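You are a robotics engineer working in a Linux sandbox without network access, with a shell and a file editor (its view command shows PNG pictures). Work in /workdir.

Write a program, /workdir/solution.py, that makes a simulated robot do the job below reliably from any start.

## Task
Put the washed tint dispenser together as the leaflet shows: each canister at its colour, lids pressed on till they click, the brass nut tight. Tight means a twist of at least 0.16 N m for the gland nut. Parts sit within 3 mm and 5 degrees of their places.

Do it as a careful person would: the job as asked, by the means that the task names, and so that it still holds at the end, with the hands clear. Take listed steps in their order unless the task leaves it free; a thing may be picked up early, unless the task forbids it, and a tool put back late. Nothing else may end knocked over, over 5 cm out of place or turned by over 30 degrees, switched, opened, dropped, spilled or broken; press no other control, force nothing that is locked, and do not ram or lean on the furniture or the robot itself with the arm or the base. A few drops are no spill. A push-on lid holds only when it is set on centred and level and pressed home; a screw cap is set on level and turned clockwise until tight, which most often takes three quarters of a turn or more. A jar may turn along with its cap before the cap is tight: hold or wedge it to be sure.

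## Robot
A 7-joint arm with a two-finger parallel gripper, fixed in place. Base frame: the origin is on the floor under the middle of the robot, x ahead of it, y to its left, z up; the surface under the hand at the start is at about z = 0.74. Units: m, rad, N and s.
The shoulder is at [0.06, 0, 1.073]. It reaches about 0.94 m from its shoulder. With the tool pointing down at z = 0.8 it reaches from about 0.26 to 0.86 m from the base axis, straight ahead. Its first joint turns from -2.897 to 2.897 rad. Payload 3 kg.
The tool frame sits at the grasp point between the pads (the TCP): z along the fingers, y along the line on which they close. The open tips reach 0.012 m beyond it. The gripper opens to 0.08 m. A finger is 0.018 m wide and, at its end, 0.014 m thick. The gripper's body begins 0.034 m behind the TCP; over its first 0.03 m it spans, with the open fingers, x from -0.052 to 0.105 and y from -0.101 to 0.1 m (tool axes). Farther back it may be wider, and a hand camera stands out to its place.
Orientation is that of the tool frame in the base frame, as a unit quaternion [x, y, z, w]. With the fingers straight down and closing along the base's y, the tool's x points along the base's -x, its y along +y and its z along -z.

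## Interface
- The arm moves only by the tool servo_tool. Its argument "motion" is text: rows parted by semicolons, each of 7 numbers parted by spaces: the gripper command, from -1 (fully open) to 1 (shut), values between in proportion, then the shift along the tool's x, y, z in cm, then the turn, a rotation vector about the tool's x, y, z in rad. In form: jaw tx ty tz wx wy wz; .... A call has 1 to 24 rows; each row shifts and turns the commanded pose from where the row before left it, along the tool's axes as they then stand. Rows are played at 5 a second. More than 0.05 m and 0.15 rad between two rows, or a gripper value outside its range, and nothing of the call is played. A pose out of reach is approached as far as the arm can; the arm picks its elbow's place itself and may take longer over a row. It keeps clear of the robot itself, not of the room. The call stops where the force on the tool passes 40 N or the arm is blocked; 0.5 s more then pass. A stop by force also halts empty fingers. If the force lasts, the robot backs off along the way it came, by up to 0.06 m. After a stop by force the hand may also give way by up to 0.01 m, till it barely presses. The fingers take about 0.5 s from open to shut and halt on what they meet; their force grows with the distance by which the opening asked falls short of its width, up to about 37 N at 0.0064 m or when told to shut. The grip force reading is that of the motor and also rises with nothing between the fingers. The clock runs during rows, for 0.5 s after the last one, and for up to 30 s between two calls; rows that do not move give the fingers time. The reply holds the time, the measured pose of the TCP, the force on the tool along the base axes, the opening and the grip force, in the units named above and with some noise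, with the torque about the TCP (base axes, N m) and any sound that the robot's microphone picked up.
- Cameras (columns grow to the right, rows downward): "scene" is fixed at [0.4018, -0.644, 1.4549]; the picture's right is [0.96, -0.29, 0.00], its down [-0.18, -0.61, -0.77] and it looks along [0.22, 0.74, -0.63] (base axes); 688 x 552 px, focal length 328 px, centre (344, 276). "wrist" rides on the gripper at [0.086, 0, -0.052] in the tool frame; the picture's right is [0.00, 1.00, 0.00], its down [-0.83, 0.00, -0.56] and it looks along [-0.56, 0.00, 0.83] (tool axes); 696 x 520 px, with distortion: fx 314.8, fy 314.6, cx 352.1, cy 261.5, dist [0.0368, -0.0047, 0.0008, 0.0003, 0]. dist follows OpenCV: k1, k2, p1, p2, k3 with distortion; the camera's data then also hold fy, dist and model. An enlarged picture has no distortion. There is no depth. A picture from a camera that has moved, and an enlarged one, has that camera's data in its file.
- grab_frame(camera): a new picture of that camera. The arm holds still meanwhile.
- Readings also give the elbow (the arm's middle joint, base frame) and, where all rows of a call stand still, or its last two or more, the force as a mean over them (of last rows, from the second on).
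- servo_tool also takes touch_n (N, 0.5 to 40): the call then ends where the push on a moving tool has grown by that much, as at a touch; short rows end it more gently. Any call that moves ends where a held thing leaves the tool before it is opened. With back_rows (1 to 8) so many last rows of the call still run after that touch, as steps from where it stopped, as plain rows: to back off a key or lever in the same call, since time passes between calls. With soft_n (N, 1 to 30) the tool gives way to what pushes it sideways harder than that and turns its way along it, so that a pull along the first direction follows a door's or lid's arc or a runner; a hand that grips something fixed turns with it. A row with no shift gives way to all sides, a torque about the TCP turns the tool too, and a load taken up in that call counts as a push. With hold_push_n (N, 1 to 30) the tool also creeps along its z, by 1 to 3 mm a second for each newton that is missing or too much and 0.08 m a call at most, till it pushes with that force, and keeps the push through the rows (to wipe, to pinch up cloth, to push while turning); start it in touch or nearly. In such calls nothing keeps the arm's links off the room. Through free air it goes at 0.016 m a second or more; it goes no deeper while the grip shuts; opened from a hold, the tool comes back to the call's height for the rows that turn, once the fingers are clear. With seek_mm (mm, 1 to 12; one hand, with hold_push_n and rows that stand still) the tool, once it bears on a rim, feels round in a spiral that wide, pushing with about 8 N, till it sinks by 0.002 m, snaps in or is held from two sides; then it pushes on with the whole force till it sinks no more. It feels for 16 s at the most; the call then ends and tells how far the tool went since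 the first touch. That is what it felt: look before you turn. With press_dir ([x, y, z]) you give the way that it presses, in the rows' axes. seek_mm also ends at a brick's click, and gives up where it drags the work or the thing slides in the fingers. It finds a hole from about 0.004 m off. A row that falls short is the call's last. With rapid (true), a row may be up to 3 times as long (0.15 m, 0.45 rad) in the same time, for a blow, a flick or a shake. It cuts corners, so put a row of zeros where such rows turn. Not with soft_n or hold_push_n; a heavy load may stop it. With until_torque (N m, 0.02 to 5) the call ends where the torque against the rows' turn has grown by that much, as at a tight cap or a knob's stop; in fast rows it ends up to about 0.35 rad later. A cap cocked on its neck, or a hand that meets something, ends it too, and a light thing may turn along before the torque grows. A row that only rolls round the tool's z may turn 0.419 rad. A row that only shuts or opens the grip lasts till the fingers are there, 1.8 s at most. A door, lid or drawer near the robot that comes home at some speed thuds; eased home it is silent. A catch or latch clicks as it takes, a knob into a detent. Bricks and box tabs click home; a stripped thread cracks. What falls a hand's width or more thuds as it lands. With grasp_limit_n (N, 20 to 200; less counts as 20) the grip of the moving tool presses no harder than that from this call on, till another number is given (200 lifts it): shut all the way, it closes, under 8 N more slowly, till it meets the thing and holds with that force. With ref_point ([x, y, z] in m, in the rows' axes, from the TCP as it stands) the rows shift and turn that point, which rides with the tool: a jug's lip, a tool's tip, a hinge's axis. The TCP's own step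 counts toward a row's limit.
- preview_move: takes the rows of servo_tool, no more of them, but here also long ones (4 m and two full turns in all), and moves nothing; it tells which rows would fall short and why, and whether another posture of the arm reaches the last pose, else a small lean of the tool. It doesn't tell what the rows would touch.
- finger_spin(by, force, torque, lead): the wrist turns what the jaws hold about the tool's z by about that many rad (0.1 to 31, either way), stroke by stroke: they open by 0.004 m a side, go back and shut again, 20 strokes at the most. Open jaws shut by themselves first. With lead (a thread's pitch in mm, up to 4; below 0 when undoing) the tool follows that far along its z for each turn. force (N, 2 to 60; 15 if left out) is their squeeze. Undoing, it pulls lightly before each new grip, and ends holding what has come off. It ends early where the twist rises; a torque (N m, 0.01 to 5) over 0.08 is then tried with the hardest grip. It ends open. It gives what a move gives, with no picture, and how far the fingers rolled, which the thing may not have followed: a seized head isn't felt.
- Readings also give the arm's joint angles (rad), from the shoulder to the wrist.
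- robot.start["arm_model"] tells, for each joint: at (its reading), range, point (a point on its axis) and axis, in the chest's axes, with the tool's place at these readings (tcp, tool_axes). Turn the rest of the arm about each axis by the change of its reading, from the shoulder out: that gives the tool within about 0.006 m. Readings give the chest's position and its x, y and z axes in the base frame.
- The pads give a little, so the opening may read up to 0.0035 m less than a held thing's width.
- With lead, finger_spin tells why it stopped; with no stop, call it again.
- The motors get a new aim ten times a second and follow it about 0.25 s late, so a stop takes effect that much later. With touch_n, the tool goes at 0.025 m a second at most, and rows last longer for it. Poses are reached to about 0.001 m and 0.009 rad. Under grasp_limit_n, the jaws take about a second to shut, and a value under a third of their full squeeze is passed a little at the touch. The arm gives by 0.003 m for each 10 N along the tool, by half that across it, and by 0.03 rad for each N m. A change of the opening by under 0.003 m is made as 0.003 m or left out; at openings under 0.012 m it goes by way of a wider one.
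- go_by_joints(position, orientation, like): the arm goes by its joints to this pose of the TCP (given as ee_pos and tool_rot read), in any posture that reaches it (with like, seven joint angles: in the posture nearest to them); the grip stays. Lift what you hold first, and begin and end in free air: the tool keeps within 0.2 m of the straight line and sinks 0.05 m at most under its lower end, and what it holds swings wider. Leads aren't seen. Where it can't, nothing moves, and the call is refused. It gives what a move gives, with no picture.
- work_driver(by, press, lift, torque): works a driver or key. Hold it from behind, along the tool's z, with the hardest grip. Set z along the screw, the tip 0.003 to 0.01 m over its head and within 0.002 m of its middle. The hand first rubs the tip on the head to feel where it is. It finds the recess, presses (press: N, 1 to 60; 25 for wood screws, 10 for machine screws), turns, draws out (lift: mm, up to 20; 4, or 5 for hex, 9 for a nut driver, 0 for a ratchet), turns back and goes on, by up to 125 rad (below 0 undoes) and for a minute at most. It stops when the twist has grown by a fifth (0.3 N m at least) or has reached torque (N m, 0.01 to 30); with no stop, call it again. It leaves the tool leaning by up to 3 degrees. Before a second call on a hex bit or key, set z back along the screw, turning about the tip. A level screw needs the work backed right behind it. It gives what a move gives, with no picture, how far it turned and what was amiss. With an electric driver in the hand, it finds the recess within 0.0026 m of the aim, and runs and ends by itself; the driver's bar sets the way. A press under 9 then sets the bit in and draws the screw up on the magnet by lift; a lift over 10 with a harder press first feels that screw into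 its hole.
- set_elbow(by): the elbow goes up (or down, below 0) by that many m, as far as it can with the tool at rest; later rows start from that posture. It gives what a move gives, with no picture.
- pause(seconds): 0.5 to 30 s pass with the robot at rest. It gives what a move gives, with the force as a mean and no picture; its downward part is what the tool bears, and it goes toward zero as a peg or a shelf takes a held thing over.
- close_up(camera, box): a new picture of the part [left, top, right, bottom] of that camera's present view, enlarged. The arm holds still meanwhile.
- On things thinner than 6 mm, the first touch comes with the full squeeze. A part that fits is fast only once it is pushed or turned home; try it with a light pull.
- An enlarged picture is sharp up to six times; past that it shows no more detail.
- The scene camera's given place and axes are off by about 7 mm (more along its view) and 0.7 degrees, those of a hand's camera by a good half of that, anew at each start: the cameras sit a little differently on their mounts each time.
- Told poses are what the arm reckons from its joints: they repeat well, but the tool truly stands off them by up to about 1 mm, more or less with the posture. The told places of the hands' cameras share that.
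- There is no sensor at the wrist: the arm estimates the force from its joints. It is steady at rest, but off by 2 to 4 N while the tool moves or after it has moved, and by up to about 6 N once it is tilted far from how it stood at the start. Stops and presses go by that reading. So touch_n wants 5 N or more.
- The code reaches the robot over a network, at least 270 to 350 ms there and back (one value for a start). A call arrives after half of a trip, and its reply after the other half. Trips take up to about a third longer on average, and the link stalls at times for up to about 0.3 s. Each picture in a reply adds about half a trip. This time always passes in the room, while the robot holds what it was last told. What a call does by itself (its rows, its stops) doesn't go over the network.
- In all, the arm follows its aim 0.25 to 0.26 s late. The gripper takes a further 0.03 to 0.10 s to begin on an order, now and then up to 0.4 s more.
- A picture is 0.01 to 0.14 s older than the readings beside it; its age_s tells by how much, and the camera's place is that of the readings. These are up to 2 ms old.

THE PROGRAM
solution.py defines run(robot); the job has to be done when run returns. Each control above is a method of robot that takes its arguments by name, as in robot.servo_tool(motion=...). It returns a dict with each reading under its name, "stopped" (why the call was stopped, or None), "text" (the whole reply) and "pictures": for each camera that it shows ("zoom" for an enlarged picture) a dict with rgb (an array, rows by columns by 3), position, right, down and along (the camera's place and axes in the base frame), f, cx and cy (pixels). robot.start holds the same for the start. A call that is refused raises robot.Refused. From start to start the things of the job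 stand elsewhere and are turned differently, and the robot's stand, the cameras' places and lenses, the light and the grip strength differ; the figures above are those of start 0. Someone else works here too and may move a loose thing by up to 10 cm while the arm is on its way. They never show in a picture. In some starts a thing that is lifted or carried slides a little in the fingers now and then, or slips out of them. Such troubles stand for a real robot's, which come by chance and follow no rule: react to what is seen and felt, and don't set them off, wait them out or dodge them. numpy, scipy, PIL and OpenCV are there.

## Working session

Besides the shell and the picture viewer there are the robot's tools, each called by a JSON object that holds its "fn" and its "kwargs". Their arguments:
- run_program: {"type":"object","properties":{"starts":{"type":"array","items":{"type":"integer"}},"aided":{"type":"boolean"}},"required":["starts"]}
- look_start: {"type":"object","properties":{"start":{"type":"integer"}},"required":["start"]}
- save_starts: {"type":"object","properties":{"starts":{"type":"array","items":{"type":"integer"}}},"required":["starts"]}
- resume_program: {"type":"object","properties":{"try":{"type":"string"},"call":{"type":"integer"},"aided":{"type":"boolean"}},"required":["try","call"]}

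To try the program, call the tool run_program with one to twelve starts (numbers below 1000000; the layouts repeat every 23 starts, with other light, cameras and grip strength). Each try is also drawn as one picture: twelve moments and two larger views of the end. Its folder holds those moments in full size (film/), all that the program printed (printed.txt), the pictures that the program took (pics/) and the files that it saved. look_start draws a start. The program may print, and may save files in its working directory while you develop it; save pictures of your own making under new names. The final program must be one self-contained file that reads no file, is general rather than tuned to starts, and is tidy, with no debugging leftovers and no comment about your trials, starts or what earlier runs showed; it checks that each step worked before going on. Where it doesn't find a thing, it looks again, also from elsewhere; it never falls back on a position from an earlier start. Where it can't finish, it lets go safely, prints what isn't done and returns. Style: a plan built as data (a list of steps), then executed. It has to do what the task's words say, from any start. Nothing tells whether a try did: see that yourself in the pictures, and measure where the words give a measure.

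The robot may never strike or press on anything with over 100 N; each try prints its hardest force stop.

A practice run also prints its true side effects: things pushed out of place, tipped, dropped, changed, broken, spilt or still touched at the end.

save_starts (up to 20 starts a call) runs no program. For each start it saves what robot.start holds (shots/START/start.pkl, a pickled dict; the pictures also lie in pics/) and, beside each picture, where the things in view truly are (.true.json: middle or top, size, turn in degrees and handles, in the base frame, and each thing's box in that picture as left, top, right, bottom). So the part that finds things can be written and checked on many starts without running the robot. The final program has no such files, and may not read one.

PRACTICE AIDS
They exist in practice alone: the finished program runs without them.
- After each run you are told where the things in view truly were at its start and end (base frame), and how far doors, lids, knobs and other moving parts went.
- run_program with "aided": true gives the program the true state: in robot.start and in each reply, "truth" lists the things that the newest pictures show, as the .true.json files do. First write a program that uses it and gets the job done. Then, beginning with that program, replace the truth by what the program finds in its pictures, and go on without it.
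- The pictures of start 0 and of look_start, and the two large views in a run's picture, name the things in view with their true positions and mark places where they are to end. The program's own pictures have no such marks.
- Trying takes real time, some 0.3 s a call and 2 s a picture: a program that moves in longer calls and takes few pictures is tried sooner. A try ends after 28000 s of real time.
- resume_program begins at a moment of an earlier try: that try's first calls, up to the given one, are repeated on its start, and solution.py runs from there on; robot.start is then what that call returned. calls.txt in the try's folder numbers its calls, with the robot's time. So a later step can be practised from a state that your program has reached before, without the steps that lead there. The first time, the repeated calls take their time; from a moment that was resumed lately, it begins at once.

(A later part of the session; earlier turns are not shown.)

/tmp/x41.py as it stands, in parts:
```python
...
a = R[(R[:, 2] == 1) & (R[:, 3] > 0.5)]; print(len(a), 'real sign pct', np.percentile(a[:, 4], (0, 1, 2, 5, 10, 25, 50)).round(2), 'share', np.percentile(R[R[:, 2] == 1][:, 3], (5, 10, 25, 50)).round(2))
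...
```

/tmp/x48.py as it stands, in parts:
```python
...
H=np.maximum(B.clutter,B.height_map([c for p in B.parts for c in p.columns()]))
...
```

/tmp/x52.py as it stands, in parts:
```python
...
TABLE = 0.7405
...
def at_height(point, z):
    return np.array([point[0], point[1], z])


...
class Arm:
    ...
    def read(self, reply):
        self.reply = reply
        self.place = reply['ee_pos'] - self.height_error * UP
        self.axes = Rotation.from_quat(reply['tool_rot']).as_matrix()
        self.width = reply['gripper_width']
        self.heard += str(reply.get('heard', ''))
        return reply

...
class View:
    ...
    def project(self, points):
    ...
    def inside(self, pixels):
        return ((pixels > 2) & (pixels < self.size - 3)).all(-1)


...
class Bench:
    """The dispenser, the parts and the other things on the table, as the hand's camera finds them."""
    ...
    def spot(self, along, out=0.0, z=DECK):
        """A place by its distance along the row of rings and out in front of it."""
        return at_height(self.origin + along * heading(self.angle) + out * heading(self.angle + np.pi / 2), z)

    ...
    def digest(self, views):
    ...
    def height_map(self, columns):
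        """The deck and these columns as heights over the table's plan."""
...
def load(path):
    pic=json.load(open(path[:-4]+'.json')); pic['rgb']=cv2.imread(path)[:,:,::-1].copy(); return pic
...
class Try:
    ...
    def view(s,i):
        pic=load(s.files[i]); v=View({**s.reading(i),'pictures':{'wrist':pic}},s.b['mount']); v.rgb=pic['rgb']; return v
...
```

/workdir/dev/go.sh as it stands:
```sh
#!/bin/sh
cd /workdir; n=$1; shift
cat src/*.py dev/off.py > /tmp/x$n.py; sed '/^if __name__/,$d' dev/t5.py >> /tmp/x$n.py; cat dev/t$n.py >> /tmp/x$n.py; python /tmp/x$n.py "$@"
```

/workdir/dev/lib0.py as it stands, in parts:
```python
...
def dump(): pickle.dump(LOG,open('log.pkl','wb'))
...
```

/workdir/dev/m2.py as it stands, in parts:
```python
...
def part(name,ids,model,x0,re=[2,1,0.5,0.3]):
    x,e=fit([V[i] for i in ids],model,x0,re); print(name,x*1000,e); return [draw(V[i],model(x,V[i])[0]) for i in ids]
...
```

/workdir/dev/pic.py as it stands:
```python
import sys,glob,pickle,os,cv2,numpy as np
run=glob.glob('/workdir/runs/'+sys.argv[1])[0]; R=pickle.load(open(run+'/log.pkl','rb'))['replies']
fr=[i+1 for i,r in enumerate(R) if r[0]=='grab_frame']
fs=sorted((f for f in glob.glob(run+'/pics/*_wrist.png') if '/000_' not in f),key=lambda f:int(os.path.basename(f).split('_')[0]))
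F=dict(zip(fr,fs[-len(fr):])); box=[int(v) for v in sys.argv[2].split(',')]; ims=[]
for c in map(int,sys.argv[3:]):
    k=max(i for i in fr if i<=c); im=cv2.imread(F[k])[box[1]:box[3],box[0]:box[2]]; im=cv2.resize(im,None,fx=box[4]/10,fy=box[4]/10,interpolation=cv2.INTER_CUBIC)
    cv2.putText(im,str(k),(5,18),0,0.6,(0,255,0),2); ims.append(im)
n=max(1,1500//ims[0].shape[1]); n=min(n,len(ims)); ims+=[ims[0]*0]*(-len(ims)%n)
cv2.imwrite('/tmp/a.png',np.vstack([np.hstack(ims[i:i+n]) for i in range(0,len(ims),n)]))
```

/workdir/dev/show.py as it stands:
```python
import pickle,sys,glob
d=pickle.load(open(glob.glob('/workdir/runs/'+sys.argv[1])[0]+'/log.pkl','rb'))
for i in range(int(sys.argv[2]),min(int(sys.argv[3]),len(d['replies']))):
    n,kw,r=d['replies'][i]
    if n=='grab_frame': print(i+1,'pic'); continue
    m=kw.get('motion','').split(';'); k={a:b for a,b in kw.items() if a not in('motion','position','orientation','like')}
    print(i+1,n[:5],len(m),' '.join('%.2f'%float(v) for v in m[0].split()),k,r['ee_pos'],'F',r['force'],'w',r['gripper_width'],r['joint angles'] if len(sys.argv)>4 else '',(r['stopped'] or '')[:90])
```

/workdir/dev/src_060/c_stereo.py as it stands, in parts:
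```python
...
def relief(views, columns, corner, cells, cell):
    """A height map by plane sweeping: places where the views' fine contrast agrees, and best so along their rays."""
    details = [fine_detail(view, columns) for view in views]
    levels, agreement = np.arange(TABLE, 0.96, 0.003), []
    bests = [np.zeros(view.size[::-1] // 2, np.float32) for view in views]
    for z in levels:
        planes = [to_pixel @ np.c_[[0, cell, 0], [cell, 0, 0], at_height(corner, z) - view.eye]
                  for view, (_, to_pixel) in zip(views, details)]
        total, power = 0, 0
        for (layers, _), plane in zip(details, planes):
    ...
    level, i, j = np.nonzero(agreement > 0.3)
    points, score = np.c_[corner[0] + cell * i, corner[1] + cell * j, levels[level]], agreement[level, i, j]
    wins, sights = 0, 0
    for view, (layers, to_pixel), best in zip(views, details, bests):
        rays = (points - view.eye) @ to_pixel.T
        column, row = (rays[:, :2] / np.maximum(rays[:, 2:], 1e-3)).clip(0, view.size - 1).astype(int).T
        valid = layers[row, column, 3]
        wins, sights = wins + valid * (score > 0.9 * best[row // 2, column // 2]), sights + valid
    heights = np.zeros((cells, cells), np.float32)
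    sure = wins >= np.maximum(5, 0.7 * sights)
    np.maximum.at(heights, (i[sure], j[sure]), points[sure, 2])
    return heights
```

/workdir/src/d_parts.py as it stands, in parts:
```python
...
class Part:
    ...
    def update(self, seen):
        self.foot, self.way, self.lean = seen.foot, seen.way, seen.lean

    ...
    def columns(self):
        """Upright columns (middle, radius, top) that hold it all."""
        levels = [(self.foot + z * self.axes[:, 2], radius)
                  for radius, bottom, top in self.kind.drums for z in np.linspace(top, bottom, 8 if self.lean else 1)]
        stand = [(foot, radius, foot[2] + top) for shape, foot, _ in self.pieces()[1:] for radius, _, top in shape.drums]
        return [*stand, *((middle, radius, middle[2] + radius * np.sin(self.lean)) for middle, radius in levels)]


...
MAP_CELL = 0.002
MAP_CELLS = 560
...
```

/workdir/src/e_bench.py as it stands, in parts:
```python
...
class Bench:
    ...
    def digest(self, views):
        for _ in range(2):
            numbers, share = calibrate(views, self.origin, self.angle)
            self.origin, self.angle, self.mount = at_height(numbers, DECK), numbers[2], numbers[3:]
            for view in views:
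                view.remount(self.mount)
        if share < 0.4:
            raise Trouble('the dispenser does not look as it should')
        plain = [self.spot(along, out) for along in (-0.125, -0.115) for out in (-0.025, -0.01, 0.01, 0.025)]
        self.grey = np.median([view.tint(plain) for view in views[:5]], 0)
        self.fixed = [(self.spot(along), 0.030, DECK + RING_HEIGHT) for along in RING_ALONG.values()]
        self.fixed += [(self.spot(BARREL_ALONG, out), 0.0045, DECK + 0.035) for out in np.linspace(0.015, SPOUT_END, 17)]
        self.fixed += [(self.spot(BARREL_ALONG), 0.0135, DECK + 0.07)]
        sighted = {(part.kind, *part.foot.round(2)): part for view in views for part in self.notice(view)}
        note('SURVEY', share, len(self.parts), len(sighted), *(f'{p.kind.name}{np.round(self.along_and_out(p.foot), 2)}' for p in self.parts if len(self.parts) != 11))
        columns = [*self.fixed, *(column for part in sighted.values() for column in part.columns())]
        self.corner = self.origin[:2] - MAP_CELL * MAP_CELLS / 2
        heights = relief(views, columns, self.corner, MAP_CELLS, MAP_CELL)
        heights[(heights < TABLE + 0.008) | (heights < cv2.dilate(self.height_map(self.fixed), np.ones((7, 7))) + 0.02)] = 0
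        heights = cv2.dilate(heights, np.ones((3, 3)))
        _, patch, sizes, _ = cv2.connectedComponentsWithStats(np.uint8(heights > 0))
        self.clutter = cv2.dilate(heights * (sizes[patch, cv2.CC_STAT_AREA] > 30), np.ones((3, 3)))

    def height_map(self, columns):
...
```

```bash
cd /workdir; grep -v "gapes\|sits\|stray" runs/062_start69/log.txt | cut -c1-170 | head -70
```

```text
0 ===== yellow canister yellow
7 move yellow canister [444.6 785.6 764.8] 2.374 1.566 inf 0.0000 0.0000 0.0000
7 draw 0.0246 -0.262 0.500 [448.0 782.3 789.8] [444.6 785.6 764.8] 2.374
15 bearing [0.6 1.0 14.9] [-1.5, -0.8, 1.7]
17 drawn [-14.9 -31.4 0.8] [-1.7, 1.7, 0.1] None
87 move yellow canister [446.6 790.1 762.2] 2.399 1.541 inf 0.0000 0.0000 0.0000
87 draw 0.0212 -0.393 0.600 [450.5 786.5 787.1] [446.6 790.1 762.2] 2.399
95 bearing [0.3 0.8 17.3] [-0.3, -0.4, 9.2]
97 drawn [-15.5 -30.3 1.5] [-0.8, 0.7, -0.8] None
168 move yellow canister [454.5 781.6 763.2] 2.301 1.570 0.779 1.571 -0.500 0.0375
173 locate 0.849 [-0.9 -0.4 -0.3] -0.0045 1.568
178 locate 0.892 [-0.3 0.2 0.9] 0.0008 1.575
181 gripped 0.0745 <-10.2 37.5 -19.1 t-0.500>
188 set down [374.3 283.0 765.5] 1.233 1.570 [0.5 0.3 -1.3] [-1.4, 2.1, 4.3] [0.92, 0.319, -0.14, 2.555, -1.477, 0.408, -0.592]
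198 move yellow canister [375.6 283.4 762.2] 1.227 1.604 0.230 0 -0.700 0.0620
202 locate 0.908 [-0.3 -0.9 0.9] 0.0036 1.574
207 locate 0.905 [0.1 0.3 0.5] -0.0018 1.571
210 gripped 0.0490 <0.9 0.7 -61.3 t0.875>
213 watch 0.0490 <1.7 -0.9 -62.2 t0.869> 0.884 [0.88, 0.88, 0.52, 0.41, 0.41, 0.46]
221 set down [339.0 318.4 778.0] 0.0000 0.0000 [0.5 -0.7 0.3] [-1.2, 1.3, -0.2] [0.572, 0.326, 0.037, 2.541, 1.478, 0.85, -2.78]
229 grip [339.4 315.3 740.5] cost 0.01 h0.062 o0.064 t0.0 turn 0.5 0.8
233 locate 0.928 [0.2 -0.1 0.0] 0.0000 0.0000
237 locate 0.840 [0.2 0.1 0.0] 0.0000 0.0000
240 gripped 0.0500 <0.0 0.3 -61.6 t-0.003>
243 watch 0.0500 <0.5 -0.8 -62.3 t-0.008> 0.945 [0.95, 0.56, 0.43, 0.44, 0.41, 0.42]
247 watch 0.0500 <0.3 -0.9 -62.2 t-0.007> 0.886 [0.89, 0.6, 0.46, 0.42, 0.42, 0.42]
247 target 0.968 [0.3 0.5 -0.1]
250 watch 0.0500 <0.1 -0.8 -61.8 t-0.006> 0.880 [0.88, 0.56, 0.53, 0.55, 0.47, 0.37]
250 target 0.954 [0.2 0.5 -0.1]
254 miss 4 [0.3 0.0 -16.0]
255 lower -0.0002 [0.5 -0.1 0.2] [-1.5, 2.6, -0.2]
```

View /workdir/runs/062_start69/film.png

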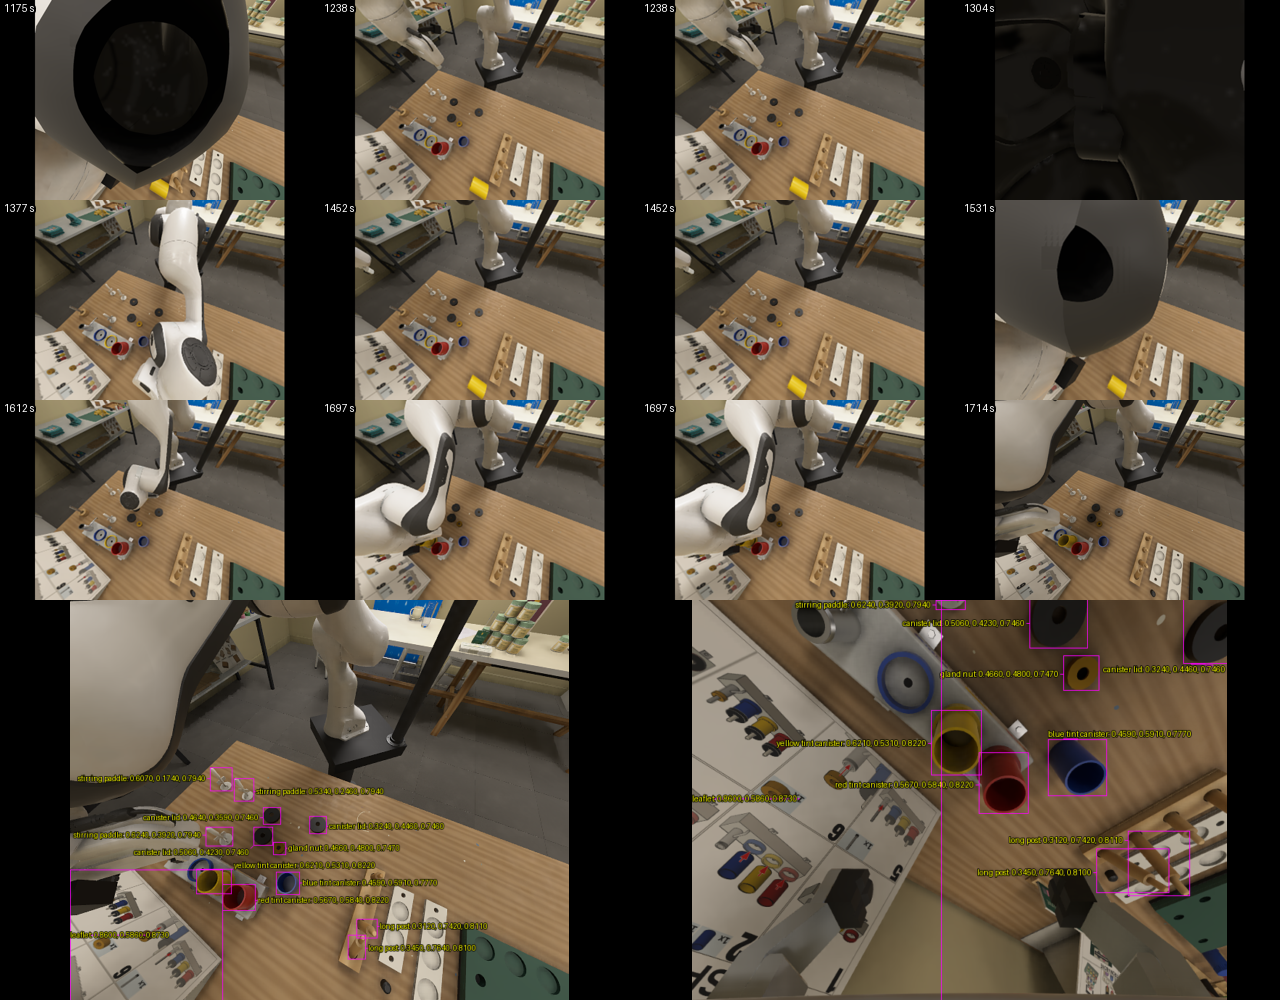

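```bash
cd /workdir; python dev/pic.py 062_start69 0,0,696,520,7 7 87 168 173 178 195 198 207 229; python dev/show.py 062_start69 170 190 | cut -c1-170
```

```text
171 servo 4 -1.00 -0.88 -0.04 1.80 0.00 0.00 0.00 {} [0.4467, 0.7744, 0.9498] F [-1.4, 1.8, -0.5] w 0.0798  
172 pause 1  {'seconds': 0.5} [0.4468, 0.7744, 0.95] F [-1.2, 1.8, 0.3] w 0.0798  
173 pic
174 servo 3 -1.00 -0.26 -0.05 0.31 0.00 0.00 0.00 {} [0.4455, 0.7746, 0.9458] F [-0.7, 1.5, 1.5] w 0.0798  
175 servo 24 -1.00 -0.24 0.00 0.43 0.00 0.00 0.00 {'touch_n': 6} [0.4447, 0.7737, 0.827] F [-0.7, 1.5, 0.8] w 0.0798  
176 servo 5 -1.00 -0.24 0.00 0.43 0.00 0.00 0.00 {'touch_n': 6} [0.4449, 0.7734, 0.8127] F [-1.1, 1.0, -0.4] w 0.0798  
177 pause 1  {'seconds': 0.5} [0.4449, 0.7734, 0.8128] F [-1.2, 1.2, -0.4] w 0.0798  
178 pic
179 servo 3 -1.00 -0.09 -0.04 0.41 0.00 0.00 0.00 {} [0.4453, 0.7743, 0.809] F [-1.3, 1.4, -0.2] w 0.0798  
180 servo 11 -1.00 -0.14 0.00 0.26 0.00 0.00 0.00 {'touch_n': 6} [0.4457, 0.7744, 0.7823] F [-0.8, 2.0, 0.2] w 0.0798  
181 servo 2 1.00 0.00 0.00 0.00 0.00 0.00 0.00 {} [0.4456, 0.7745, 0.7824] F [-0.9, 1.7, 0.3] w 0.0745  
182 servo 7 1.00 1.17 0.00 -2.13 0.00 0.00 0.00 {} [0.4458, 0.7747, 0.9513] F [-1.0, 2.1, -0.3] w 0.0745  
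183 servo 4 1.00 -1.02 1.02 -0.56 0.00 0.00 0.00 {} [0.4383, 0.7132, 0.9521] F [-2.5, 1.9, -0.1] w 0.0745  
184 servo 22 1.00 -1.36 1.22 -0.74 -0.02 0.00 0.04 {} [0.3651, 0.2858, 0.9518] F [-0.2, 1.1, -0.4] w 0.0745  
185 servo 1 1.00 -0.12 0.00 0.22 0.00 0.00 0.00 {} [0.365, 0.2859, 0.9495] F [-0.6, 2.4, -0.7] w 0.0745  
186 servo 3 1.00 -0.23 -0.04 0.33 0.00 0.00 0.00 {} [0.3644, 0.2863, 0.9454] F [-0.2, 1.6, 0.5] w 0.0745  
187 servo 24 1.00 -0.19 0.00 0.35 0.00 0.00 0.00 {'touch_n': 6} [0.3646, 0.2865, 0.8499] F [-0.9, 3.2, 0.7] w 0.0745  
188 servo 19 1.00 -0.19 0.00 0.35 0.00 0.00 0.00 {'touch_n': 6} [0.3651, 0.2867, 0.7829] F [-1.4, 2.1, 4.3] w 0.0745  
189 servo 2 -1.00 0.00 0.00 0.00 0.00 0.00 0.00 {} [0.365, 0.2867, 0.7819] F [0.0, 2.1, -0.3] w 0.0801  
190 servo 7 -1.00 1.15 0.00 -2.10 0.00 0.00 0.00 {} [0.3644, 0.2858, 0.9498] F [0.1, 3.8, -0.4] w 0.0801  
```

View /tmp/a.png

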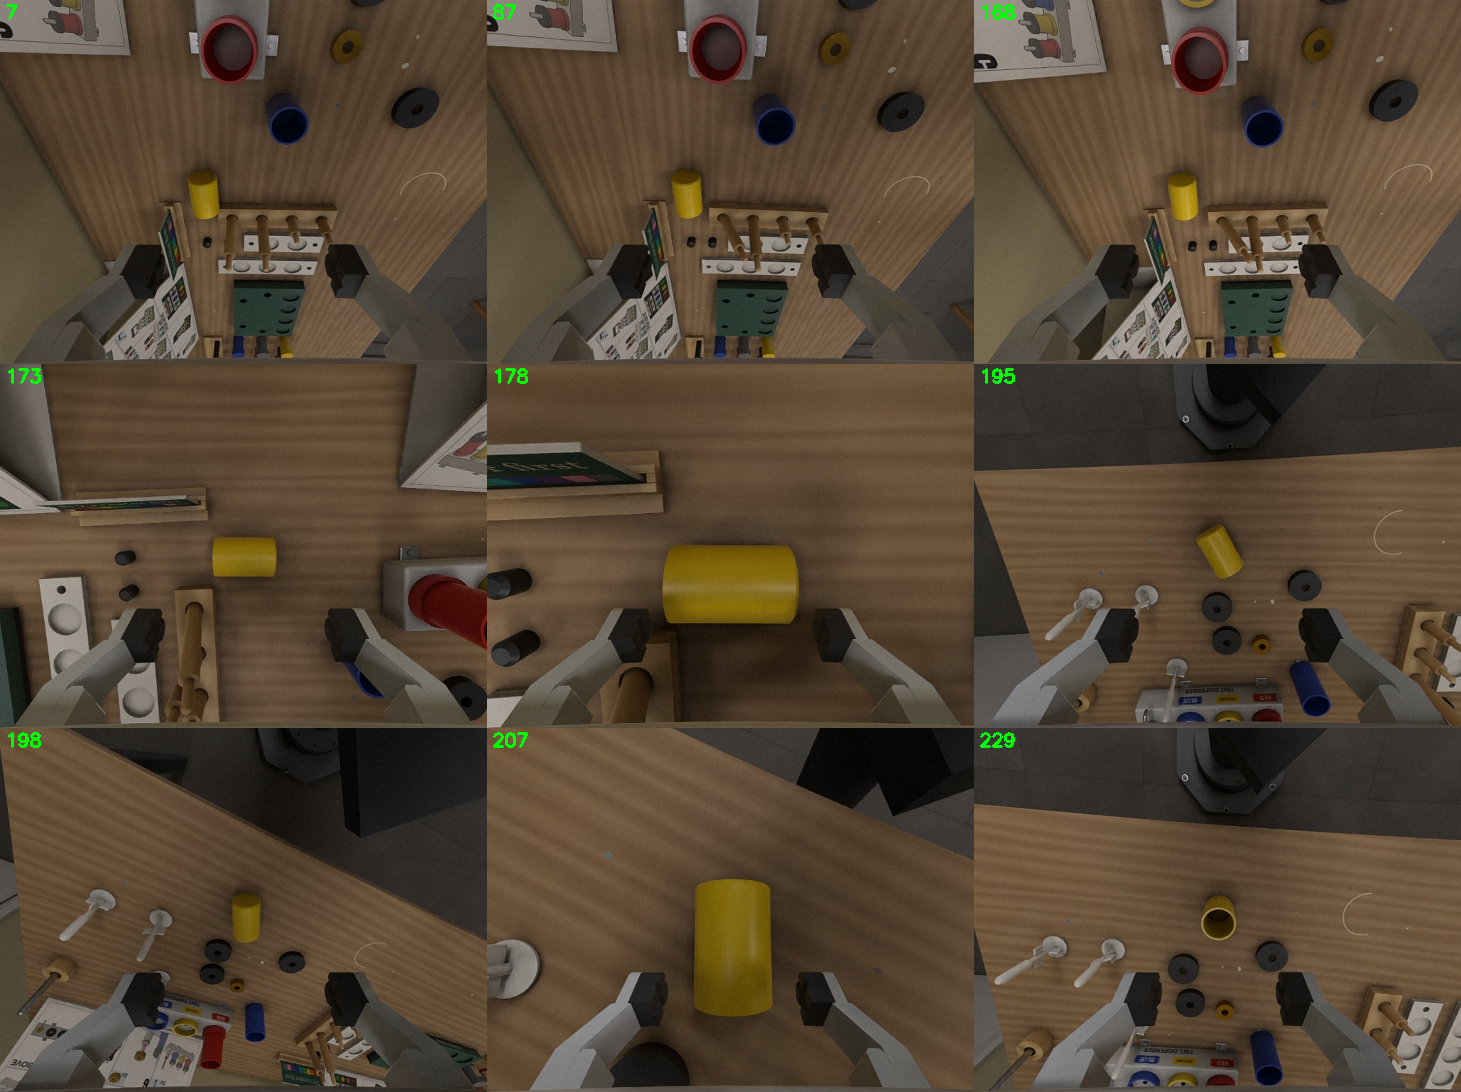

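```bash
cd /workdir; cat > dev/t53.py <<'EOF'
for f in sorted(glob.glob('runs/0[56]*/log.pkl')):
    d=pickle.load(open(f,'rb')); b=d['bench']
    if not b or 'resume' in f: continue
    B=Bench(None); B.__dict__.update(b); H=B.clutter.astype(np.float32); out=[]
    for k in range(4):
        c=np.int32(np.rint((B.spot(0.3685,0.06*k-0.005)[:2]-B.corner)/MAP_CELL)); out.append(H[c[0]-6:c[0]+7,c[1]-6:c[1]+7].max())
    print(f.split('/')[1],'%.2f'%B.angle,B.origin[:2].round(2),np.round(out,3),len(glob.glob(os.path.dirname(f)+'/pics/*png')))
EOF
sh dev/go.sh 53
```

```text
053_start42 1.57 [ 0.72 -0.11] [0.852 0.852 0.821 0.821] 7
054_start1 1.57 [ 0.72 -0.11] [0.804 0.852 0.804 0.821] 0
054_start13 -0.00 [ 0.59 -0.02] [0.878 0.875 0.807 0.812] 0
054_start5 1.57 [ 0.81 -0.16] [0.804 0.852 0.821 0.821] 0
054_start8 2.36 [0.73 0.43] [0.818 0.852 0.821 0.821] 0
055_start42 1.57 [ 0.72 -0.11] [0.852 0.852 0.821 0.821] 61
056_start45 -0.00 [ 0.59 -0.02] [0.878 0.944 0.81  0.812] 0
056_start46 2.36 [0.62 0.53] [0.852 0.852 0.821 0.804] 0
056_start47 1.57 [ 0.72 -0.11] [0.804 0.852 0.821 0.821] 0
056_start48 2.36 [0.59 0.5 ] [0.852 0.852 0.821 0.804] 0
056_start49 2.36 [0.66 0.5 ] [0.852 0.833 0.821 0.768] 0
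056_start50 2.36 [0.55 0.53] [0.852 0.852 0.821 0.804] 0
056_start51 1.57 [ 0.82 -0.16] [0.804 0.833 0.821 0.821] 0
056_start52 1.57 [ 0.72 -0.11] [0.815 0.852 0.821 0.821] 0
056_start53 1.57 [ 0.71 -0.12] [0.852 0.852 0.821 0.8  ] 103
056_start54 2.36 [0.73 0.43] [0.852 0.852 0.821 0.821] 101
057_start12 2.36 [0.66 0.43] [0.807 0.852 0.821 0.821] 0
057_start14 1.57 [ 0.72 -0.16] [0.852 0.852 0.821 0.821] 0
057_start17 -0.00 [ 0.59 -0.02] [0.    0.875 0.807 0.81 ] 0
057_start22 0.00 [ 0.59 -0.01] [0.878 0.878 0.807 0.812] 0
057_start26 2.36 [0.66 0.5 ] [0.852 0.852 0.821 0.804] 76
057_start36 0.00 [ 0.59 -0.01] [0.875 0.92  0.812 0.812] 163
057_start42 1.57 [ 0.72 -0.11] [0.852 0.852 0.821 0.804] 0
057_start9 2.36 [0.66 0.5 ] [0.852 0.833 0.821 0.804] 0
058_start36 0.00 [ 0.59 -0.01] [0.875 0.92  0.812 0.812] 8
060_start57 2.36 [0.62 0.46] [0.852 0.852 0.821 0.804] 150
060_start65 1.57 [ 0.72 -0.11] [0.852 0.852 0.804 0.807] 115
060_start66 1.57 [ 0.72 -0.16] [0.804 0.852 0.804 0.821] 101
060_start67 2.35 [0.59 0.49] [0.852 0.852 0.821 0.804] 101
060_start68 -0.00 [ 0.59 -0.02] [0.878 0.878 0.812 0.812] 101
060_start69 2.35 [0.62 0.53] [0.807 0.852 0.821 0.804] 247
060_start70 1.57 [ 0.71 -0.11] [0.875 0.852 0.821 0.807] 101
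060_start71 2.36 [0.59 0.5 ] [0.852 0.833 0.821 0.804] 101
061_start69 2.35 [0.62 0.53] [0.807 0.852 0.821 0.804] 9
062_start69 2.35 [0.62 0.53] [0.807 0.852 0.821 0.804] 57
```

```bash
cd /workdir; cat > dev/t54.py <<'EOF'
import inspect
src=open('/workdir/src/c_stereo.py').read().replace("    heights = np.zeros((cells, cells), np.float32)\n","    global DBG; DBG=(points,score,wins,sights,agreement,levels)\n    heights = np.zeros((cells, cells), np.float32)\n")
exec(src)
def note(*a): pass
ims=[]
for run in sys.argv[1:]:
    T=Try(run); B=Bench(None); B.__dict__.update(T.b); B.parts=[]
    V=[T.view(i) for i in T.frames if i<T.S[0][0]]; B.digest(V)
    P,sc,w,s,A,L=DBG
    for k in (0,1):
        c=B.spot(0.3685,0.06*k-0.005); m=np.hypot(*(P[:,:2]-c[:2]).T)<0.011; ij=np.int32(np.rint((c[:2]-B.corner)/MAP_CELL))
        print(run,k,'views',sum(v.inside(v.project(at_height(c,0.87))) for v in V))
        for z in np.arange(0.80,0.89,0.009):
            q=m&(abs(P[:,2]-z)<0.0046); a=A[abs(L-z)<0.0046][:,ij[0]-5:ij[0]+6,ij[1]-5:ij[1]+6].max()
            print('   z %.3f agree %.2f n %d'%(z,a,q.sum()), 'wins %.1f of %.1f'%(w[q].max(),s[q][w[q].argmax()]) if q.any() else '', 'sure',(q&(w>=np.maximum(5,0.7*s))).sum())
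    for v in V:
        u=v.project(at_height(B.spot(0.3685,0.0),0.85))
        if v.inside(u): im=np.pad(v.rgb,((60,60),(60,60),(0,0)))[int(u[1]):int(u[1])+120,int(u[0]):int(u[0])+120]; ims.append(cv2.resize(im,None,fx=1.5,fy=1.5)[:,:,::-1])
ims+=[ims[0]*0]*(-len(ims)%8); cv2.imwrite('/tmp/a.png',np.vstack([np.hstack(ims[i:i+8]) for i in range(0,len(ims),8)]))
EOF
sh dev/go.sh 54 060_start69 060_start66
```

```text
060_start69 0 views 8
   z 0.800 agree 0.60 n 92 wins 11.0 of 11.0 sure 17
   z 0.809 agree 0.58 n 90 wins 8.0 of 11.0 sure 4
   z 0.818 agree 0.47 n 58 wins 4.0 of 10.0 sure 0
   z 0.827 agree 0.38 n 30 wins 5.0 of 10.0 sure 0
   z 0.836 agree 0.40 n 27 wins 5.0 of 10.0 sure 0
   z 0.845 agree 0.45 n 31 wins 3.0 of 9.0 sure 0
   z 0.854 agree 0.61 n 70 wins 6.0 of 9.0 sure 0
   z 0.863 agree 0.31 n 2 wins 1.0 of 8.0 sure 0
   z 0.872 agree 0.48 n 33 wins 2.0 of 7.0 sure 0
   z 0.881 agree 0.35 n 13 wins 0.0 of 7.0 sure 0
060_start69 1 views 8
   z 0.800 agree 0.74 n 125 wins 10.0 of 10.0 sure 22
   z 0.809 agree 0.77 n 133 wins 10.0 of 10.0 sure 35
   z 0.818 agree 0.73 n 107 wins 9.0 of 9.0 sure 11
   z 0.827 agree 0.53 n 81 wins 6.0 of 8.0 sure 3
   z 0.836 agree 0.49 n 30 wins 6.0 of 8.0 sure 1
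   z 0.845 agree 0.30 n 1 wins 0.0 of 7.0 sure 0
   z 0.854 agree 0.51 n 41 wins 5.0 of 7.0 sure 4
   z 0.863 agree 0.21 n 0  sure 0
   z 0.872 agree 0.51 n 31 wins 2.0 of 7.0 sure 0
   z 0.881 agree 0.47 n 29 wins 2.0 of 7.0 sure 0
060_start66 0 views 8
   z 0.800 agree 0.60 n 92 wins 7.0 of 9.0 sure 5
   z 0.809 agree 0.49 n 75 wins 5.0 of 8.0 sure 0
   z 0.818 agree 0.53 n 78 wins 4.0 of 8.0 sure 0
   z 0.827 agree 0.42 n 43 wins 4.0 of 8.0 sure 0
   z 0.836 agree 0.40 n 42 wins 3.0 of 8.0 sure 0
   z 0.845 agree 0.36 n 18 wins 1.0 of 7.0 sure 0
   z 0.854 agree 0.56 n 68 wins 4.0 of 7.0 sure 0
   z 0.863 agree 0.23 n 0  sure 0
   z 0.872 agree 0.44 n 25 wins 2.0 of 7.0 sure 0
   z 0.881 agree 0.54 n 35 wins 3.0 of 7.0 sure 0
060_start66 1 views 8
   z 0.800 agree 0.80 n 160 wins 9.0 of 9.0 sure 34
   z 0.809 agree 0.75 n 146 wins 9.0 of 9.0 sure 22
   z 0.818 agree 0.66 n 139 wins 9.0 of 9.0 sure 20
   z 0.827 agree 0.67 n 122 wins 9.0 of 9.0 sure 22
   z 0.836 agree 0.62 n 83 wins 8.0 of 9.0 sure 3
   z 0.845 agree 0.33 n 8 wins 2.0 of 9.0 sure 0
   z 0.854 agree 0.62 n 41 wins 7.0 of 9.0 sure 2
   z 0.863 agree 0.30 n 0  sure 0
   z 0.872 agree 0.52 n 29 wins 3.0 of 7.0 sure 0
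   z 0.881 agree 0.56 n 35 wins 3.0 of 7.0 sure 0
```

View /tmp/a.png

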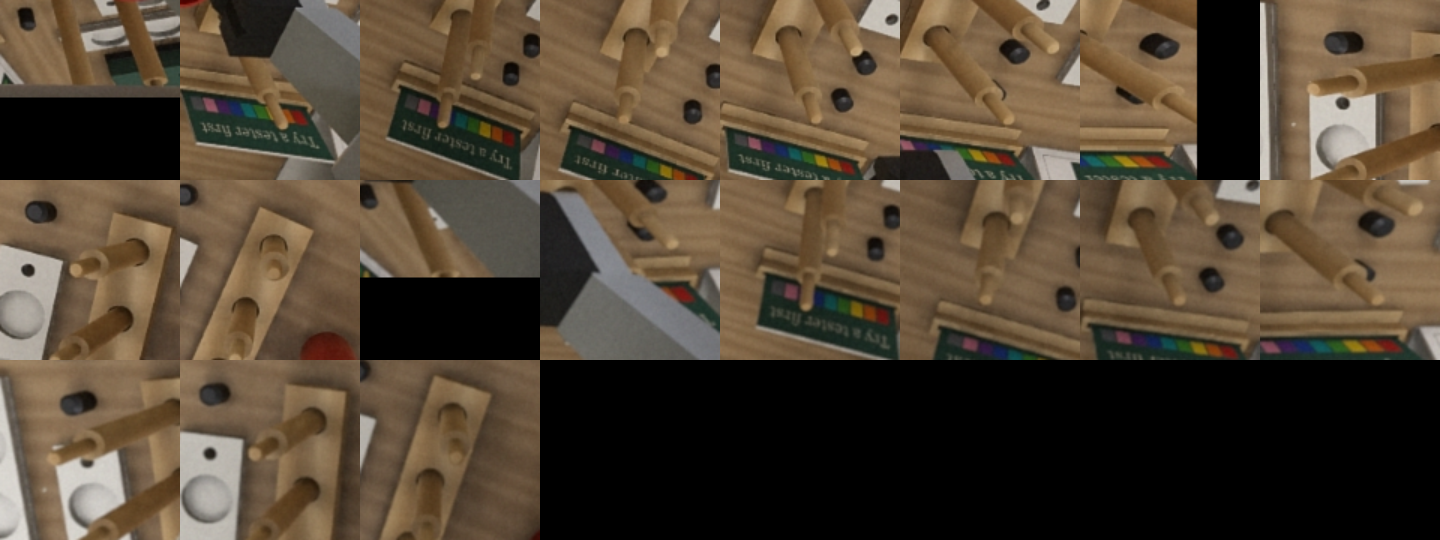

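```bash
cd /workdir; cat > dev/t55.py <<'EOF'
src=open('/workdir/src/c_stereo.py').read().replace("    heights = np.zeros((cells, cells), np.float32)\n","    global DBG; DBG=(i,j,points,score,wins,sights)\n    heights = np.zeros((cells, cells), np.float32)\n")
exec(src)
def note(*a): pass
for run in sys.argv[1:]:
    T=Try(run); B=Bench(None); B.__dict__.update(T.b); B.parts=[]
    V=[T.view(i) for i in T.frames if i<T.S[0][0]]; B.digest(V)
    pickle.dump((DBG,{k:v for k,v in B.__dict__.items() if k!='parts'}),open(f'/tmp/dbg_{run}.pkl','wb'))
EOF
cp dev/t55.py dev/t56.py
(sh dev/go.sh 55 060_start69 060_start66 060_start68 060_start65 057_start36 &  sh dev/go.sh 56 060_start71 060_start70 060_start57 060_start67 057_start26; wait)
cat > dev/t57.py <<'EOF'
ims=[]
def paint(H):
    im=cv2.applyColorMap(np.uint8(((H-TABLE).clip(0,0.2)/0.2)*255),cv2.COLORMAP_JET); im[H==0]=0; return im
for f in sorted(glob.glob('/tmp/dbg_*.pkl')):
    (i,j,P,sc,w,s),d=pickle.load(open(f,'rb')); B=Bench(None); B.__dict__.update(d); out=[]
    for mode in (0,1):
        H=np.zeros((MAP_CELLS,)*2,np.float32); sure=w>=np.maximum(5,0.7*s); np.maximum.at(H,(i[sure],j[sure]),P[sure,2])
        if mode:
            tall=cv2.dilate(H,np.ones((5,5)))[i,j]; faint=(tall>TABLE+0.04)&(sc>0.42)&(w>=1.5)&(P[:,2]<tall+0.085)
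            np.maximum.at(H,(i[faint],j[faint]),P[faint,2])
        H[(H<TABLE+0.008)|(H<cv2.dilate(B.height_map(B.fixed),np.ones((7,7)))+0.02)]=0
        H=cv2.dilate(H,np.ones((3,3))); _,patch,sizes,_=cv2.connectedComponentsWithStats(np.uint8(H>0)); H=cv2.dilate(H*(sizes[patch,cv2.CC_STAT_AREA]>30),np.ones((3,3)))
        for k in range(4):
            c=np.int32(np.rint((B.spot(0.3685,0.06*k-0.005)[:2]-B.corner)/MAP_CELL)); out.append(H[c[0]-6:c[0]+7,c[1]-6:c[1]+7].max())
        M=cv2.getRotationMatrix2D((280,280),90-np.degrees(B.angle),1); ims.append(cv2.warpAffine(paint(np.maximum(H,B.height_map([]))),M,(560,560),flags=cv2.INTER_NEAREST)[130:400,90:530])
    print(f,np.round(out,3))
ims=ims[:20]; cv2.imwrite('/tmp/a.png',np.vstack([np.hstack(ims[i:i+4]) for i in range(0,len(ims),4)]))
EOF
sh dev/go.sh 57
```

```text
/tmp/dbg_057_start26.pkl [0.852 0.852 0.822 0.804 0.876 0.876 0.822 0.804]
/tmp/dbg_057_start36.pkl [0.876 0.92  0.812 0.812 0.878 0.92  0.816 0.83 ]
/tmp/dbg_060_start57.pkl [0.852 0.852 0.822 0.804 0.876 0.878 0.822 0.804]
/tmp/dbg_060_start65.pkl [0.852 0.852 0.804 0.806 0.878 0.878 0.822 0.806]
/tmp/dbg_060_start66.pkl [0.804 0.852 0.804 0.822 0.878 0.878 0.822 0.822]
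/tmp/dbg_060_start67.pkl [0.852 0.852 0.822 0.804 0.876 0.878 0.822 0.804]
/tmp/dbg_060_start68.pkl [0.878 0.878 0.812 0.812 0.878 0.918 0.818 0.834]
/tmp/dbg_060_start69.pkl [0.806 0.852 0.822 0.804 0.876 0.878 0.822 0.804]
/tmp/dbg_060_start70.pkl [0.876 0.852 0.822 0.806 0.878 0.878 0.822 0.806]
/tmp/dbg_060_start71.pkl [0.852 0.834 0.822 0.804 0.878 0.878 0.822 0.822]
```

View /tmp/a.png

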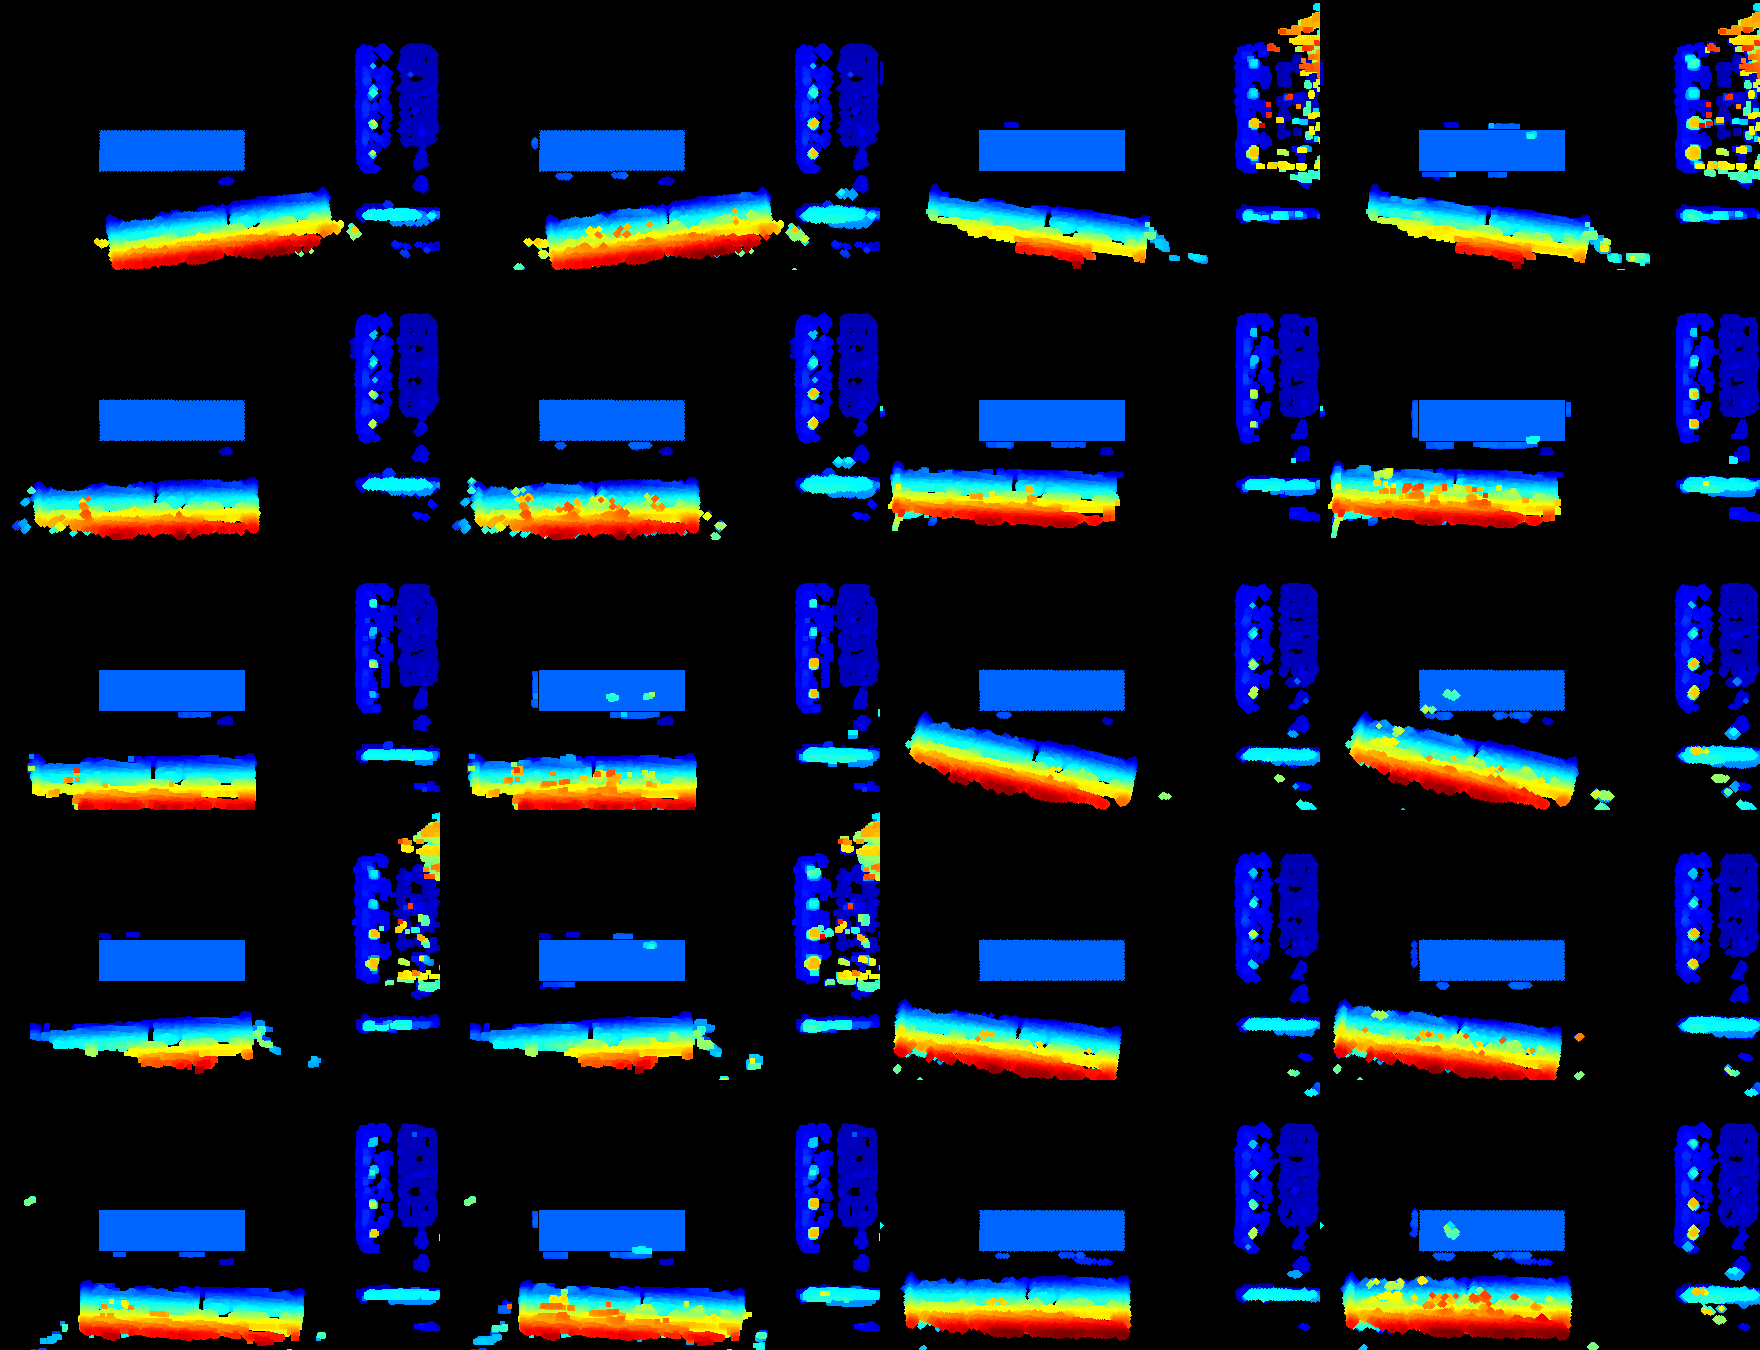

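```bash
cd /workdir; python - <<'EOF'
def rep(p,a,b):
    s=open(p).read(); assert s.count(a)==1,a; open(p,'w').write(s.replace(a,b))
c='src/c_stereo.py'; e='src/e_bench.py'
rep(c,'''"""A height map by plane sweeping: places where the views' fine contrast agrees, and best so along their rays."""''',
'''"""Height maps by plane sweeping: where the views' fine contrast agrees best along most of their rays, and along some."""''')
rep(c,'''    heights = np.zeros((cells, cells), np.float32)
    sure = wins >= np.maximum(5, 0.7 * sights)
    np.maximum.at(heights, (i[sure], j[sure]), points[sure, 2])
    return heights
''','''    maps = np.zeros((2, cells, cells), np.float32)
    for heights, chosen in zip(maps, (wins >= np.maximum(5, 0.7 * sights), (wins > 1.5) & (score > 0.42))):
        np.maximum.at(heights, (i[chosen], j[chosen]), points[chosen, 2])
    return maps


def patch_sizes(mask):
    """For each cell, the area of the patch that it belongs to."""
    _, patch, sizes, _ = cv2.connectedComponentsWithStats(np.uint8(mask))
    return sizes[patch, cv2.CC_STAT_AREA]
''')
rep(e,'''        columns = [*self.fixed, *(column for part in sighted.values() for column in part.columns())]
        self.corner = self.origin[:2] - MAP_CELL * MAP_CELLS / 2
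        heights = relief(views, columns, self.corner, MAP_CELLS, MAP_CELL)
''','''        self.map_clutter(views, [*self.fixed, *(column for part in sighted.values() for column in part.columns())])

    def map_clutter(self, views, columns):
        """Maps all but the deck and the known columns. The tips of slender things show only faintly, so less proof does there."""
        self.corner = self.origin[:2] - MAP_CELL * MAP_CELLS / 2
        heights, faint = relief(views, columns, self.corner, MAP_CELLS, MAP_CELL)
''')
rep(e,'''        _, patch, sizes, _ = cv2.connectedComponentsWithStats(np.uint8(heights > 0))
        self.clutter = cv2.dilate(heights * (sizes[patch, cv2.CC_STAT_AREA] > 30), np.ones((3, 3)))
''','''        heights *= patch_sizes(heights > 0) > 30
        slender = patch_sizes(heights > TABLE + 0.04) < 150
        self.clutter = cv2.dilate(np.maximum(heights, cv2.dilate(faint, np.ones((3, 3))) * slender), np.ones((3, 3)))
''')
EOF
cat > dev/t57.py <<'EOF'
ims=[]
def paint(H):
    im=cv2.applyColorMap(np.uint8(((H-TABLE).clip(0,0.2)/0.2)*255),cv2.COLORMAP_JET); im[H==0]=0; return im
for f in sorted(glob.glob('/tmp/dbg_*.pkl')):
    (i,j,P,sc,w,s),d=pickle.load(open(f,'rb')); B=Bench(None); B.__dict__.update(d); out=[]
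    def relief(*a):
        maps=np.zeros((2,MAP_CELLS,MAP_CELLS),np.float32)
        for H,ch in zip(maps,(w>=np.maximum(5,0.7*s),(w>1.5)&(sc>0.42))): np.maximum.at(H,(i[ch],j[ch]),P[ch,2])
        return maps
    for mode in (0,1):
        if mode: B.map_clutter(0,0)
        H=B.clutter
        for k in range(4):
            c=np.int32(np.rint((B.spot(0.3685,0.06*k-0.005)[:2]-B.corner)/MAP_CELL)); out.append(H[c[0]-6:c[0]+7,c[1]-6:c[1]+7].max())
        M=cv2.getRotationMatrix2D((280,280),90-np.degrees(B.angle),1); ims.append(cv2.warpAffine(paint(np.maximum(H,B.height_map([]))),M,(560,560),flags=cv2.INTER_NEAREST)[130:400,90:530])
    print(f,np.round(out,3))
    pickle.dump(B.clutter,open(f.replace('dbg_','clutter_'),'wb'))
ims=ims[:20]; im=np.vstack([np.hstack(ims[i:i+4]) for i in range(0,len(ims),4)]); cv2.imwrite('/tmp/a.png',cv2.resize(im,None,fx=0.8,fy=0.8,interpolation=cv2.INTER_NEAREST))
EOF
sh dev/go.sh 57
```

```text
/tmp/dbg_057_start26.pkl [0.852 0.852 0.822 0.804 0.876 0.876 0.822 0.804]
/tmp/dbg_057_start36.pkl [0.876 0.92  0.812 0.812 0.878 0.92  0.816 0.83 ]
/tmp/dbg_060_start57.pkl [0.852 0.852 0.822 0.804 0.876 0.878 0.822 0.804]
/tmp/dbg_060_start65.pkl [0.852 0.852 0.804 0.806 0.878 0.878 0.822 0.806]
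/tmp/dbg_060_start66.pkl [0.804 0.852 0.804 0.822 0.878 0.878 0.822 0.822]
/tmp/dbg_060_start67.pkl [0.852 0.852 0.822 0.804 0.876 0.878 0.822 0.804]
/tmp/dbg_060_start68.pkl [0.878 0.878 0.812 0.812 0.878 0.878 0.906 0.834]
/tmp/dbg_060_start69.pkl [0.806 0.852 0.822 0.804 0.876 0.878 0.822 0.804]
/tmp/dbg_060_start70.pkl [0.876 0.852 0.822 0.806 0.878 0.878 0.822 0.806]
/tmp/dbg_060_start71.pkl [0.852 0.834 0.822 0.804 0.878 0.878 0.822 0.822]
```

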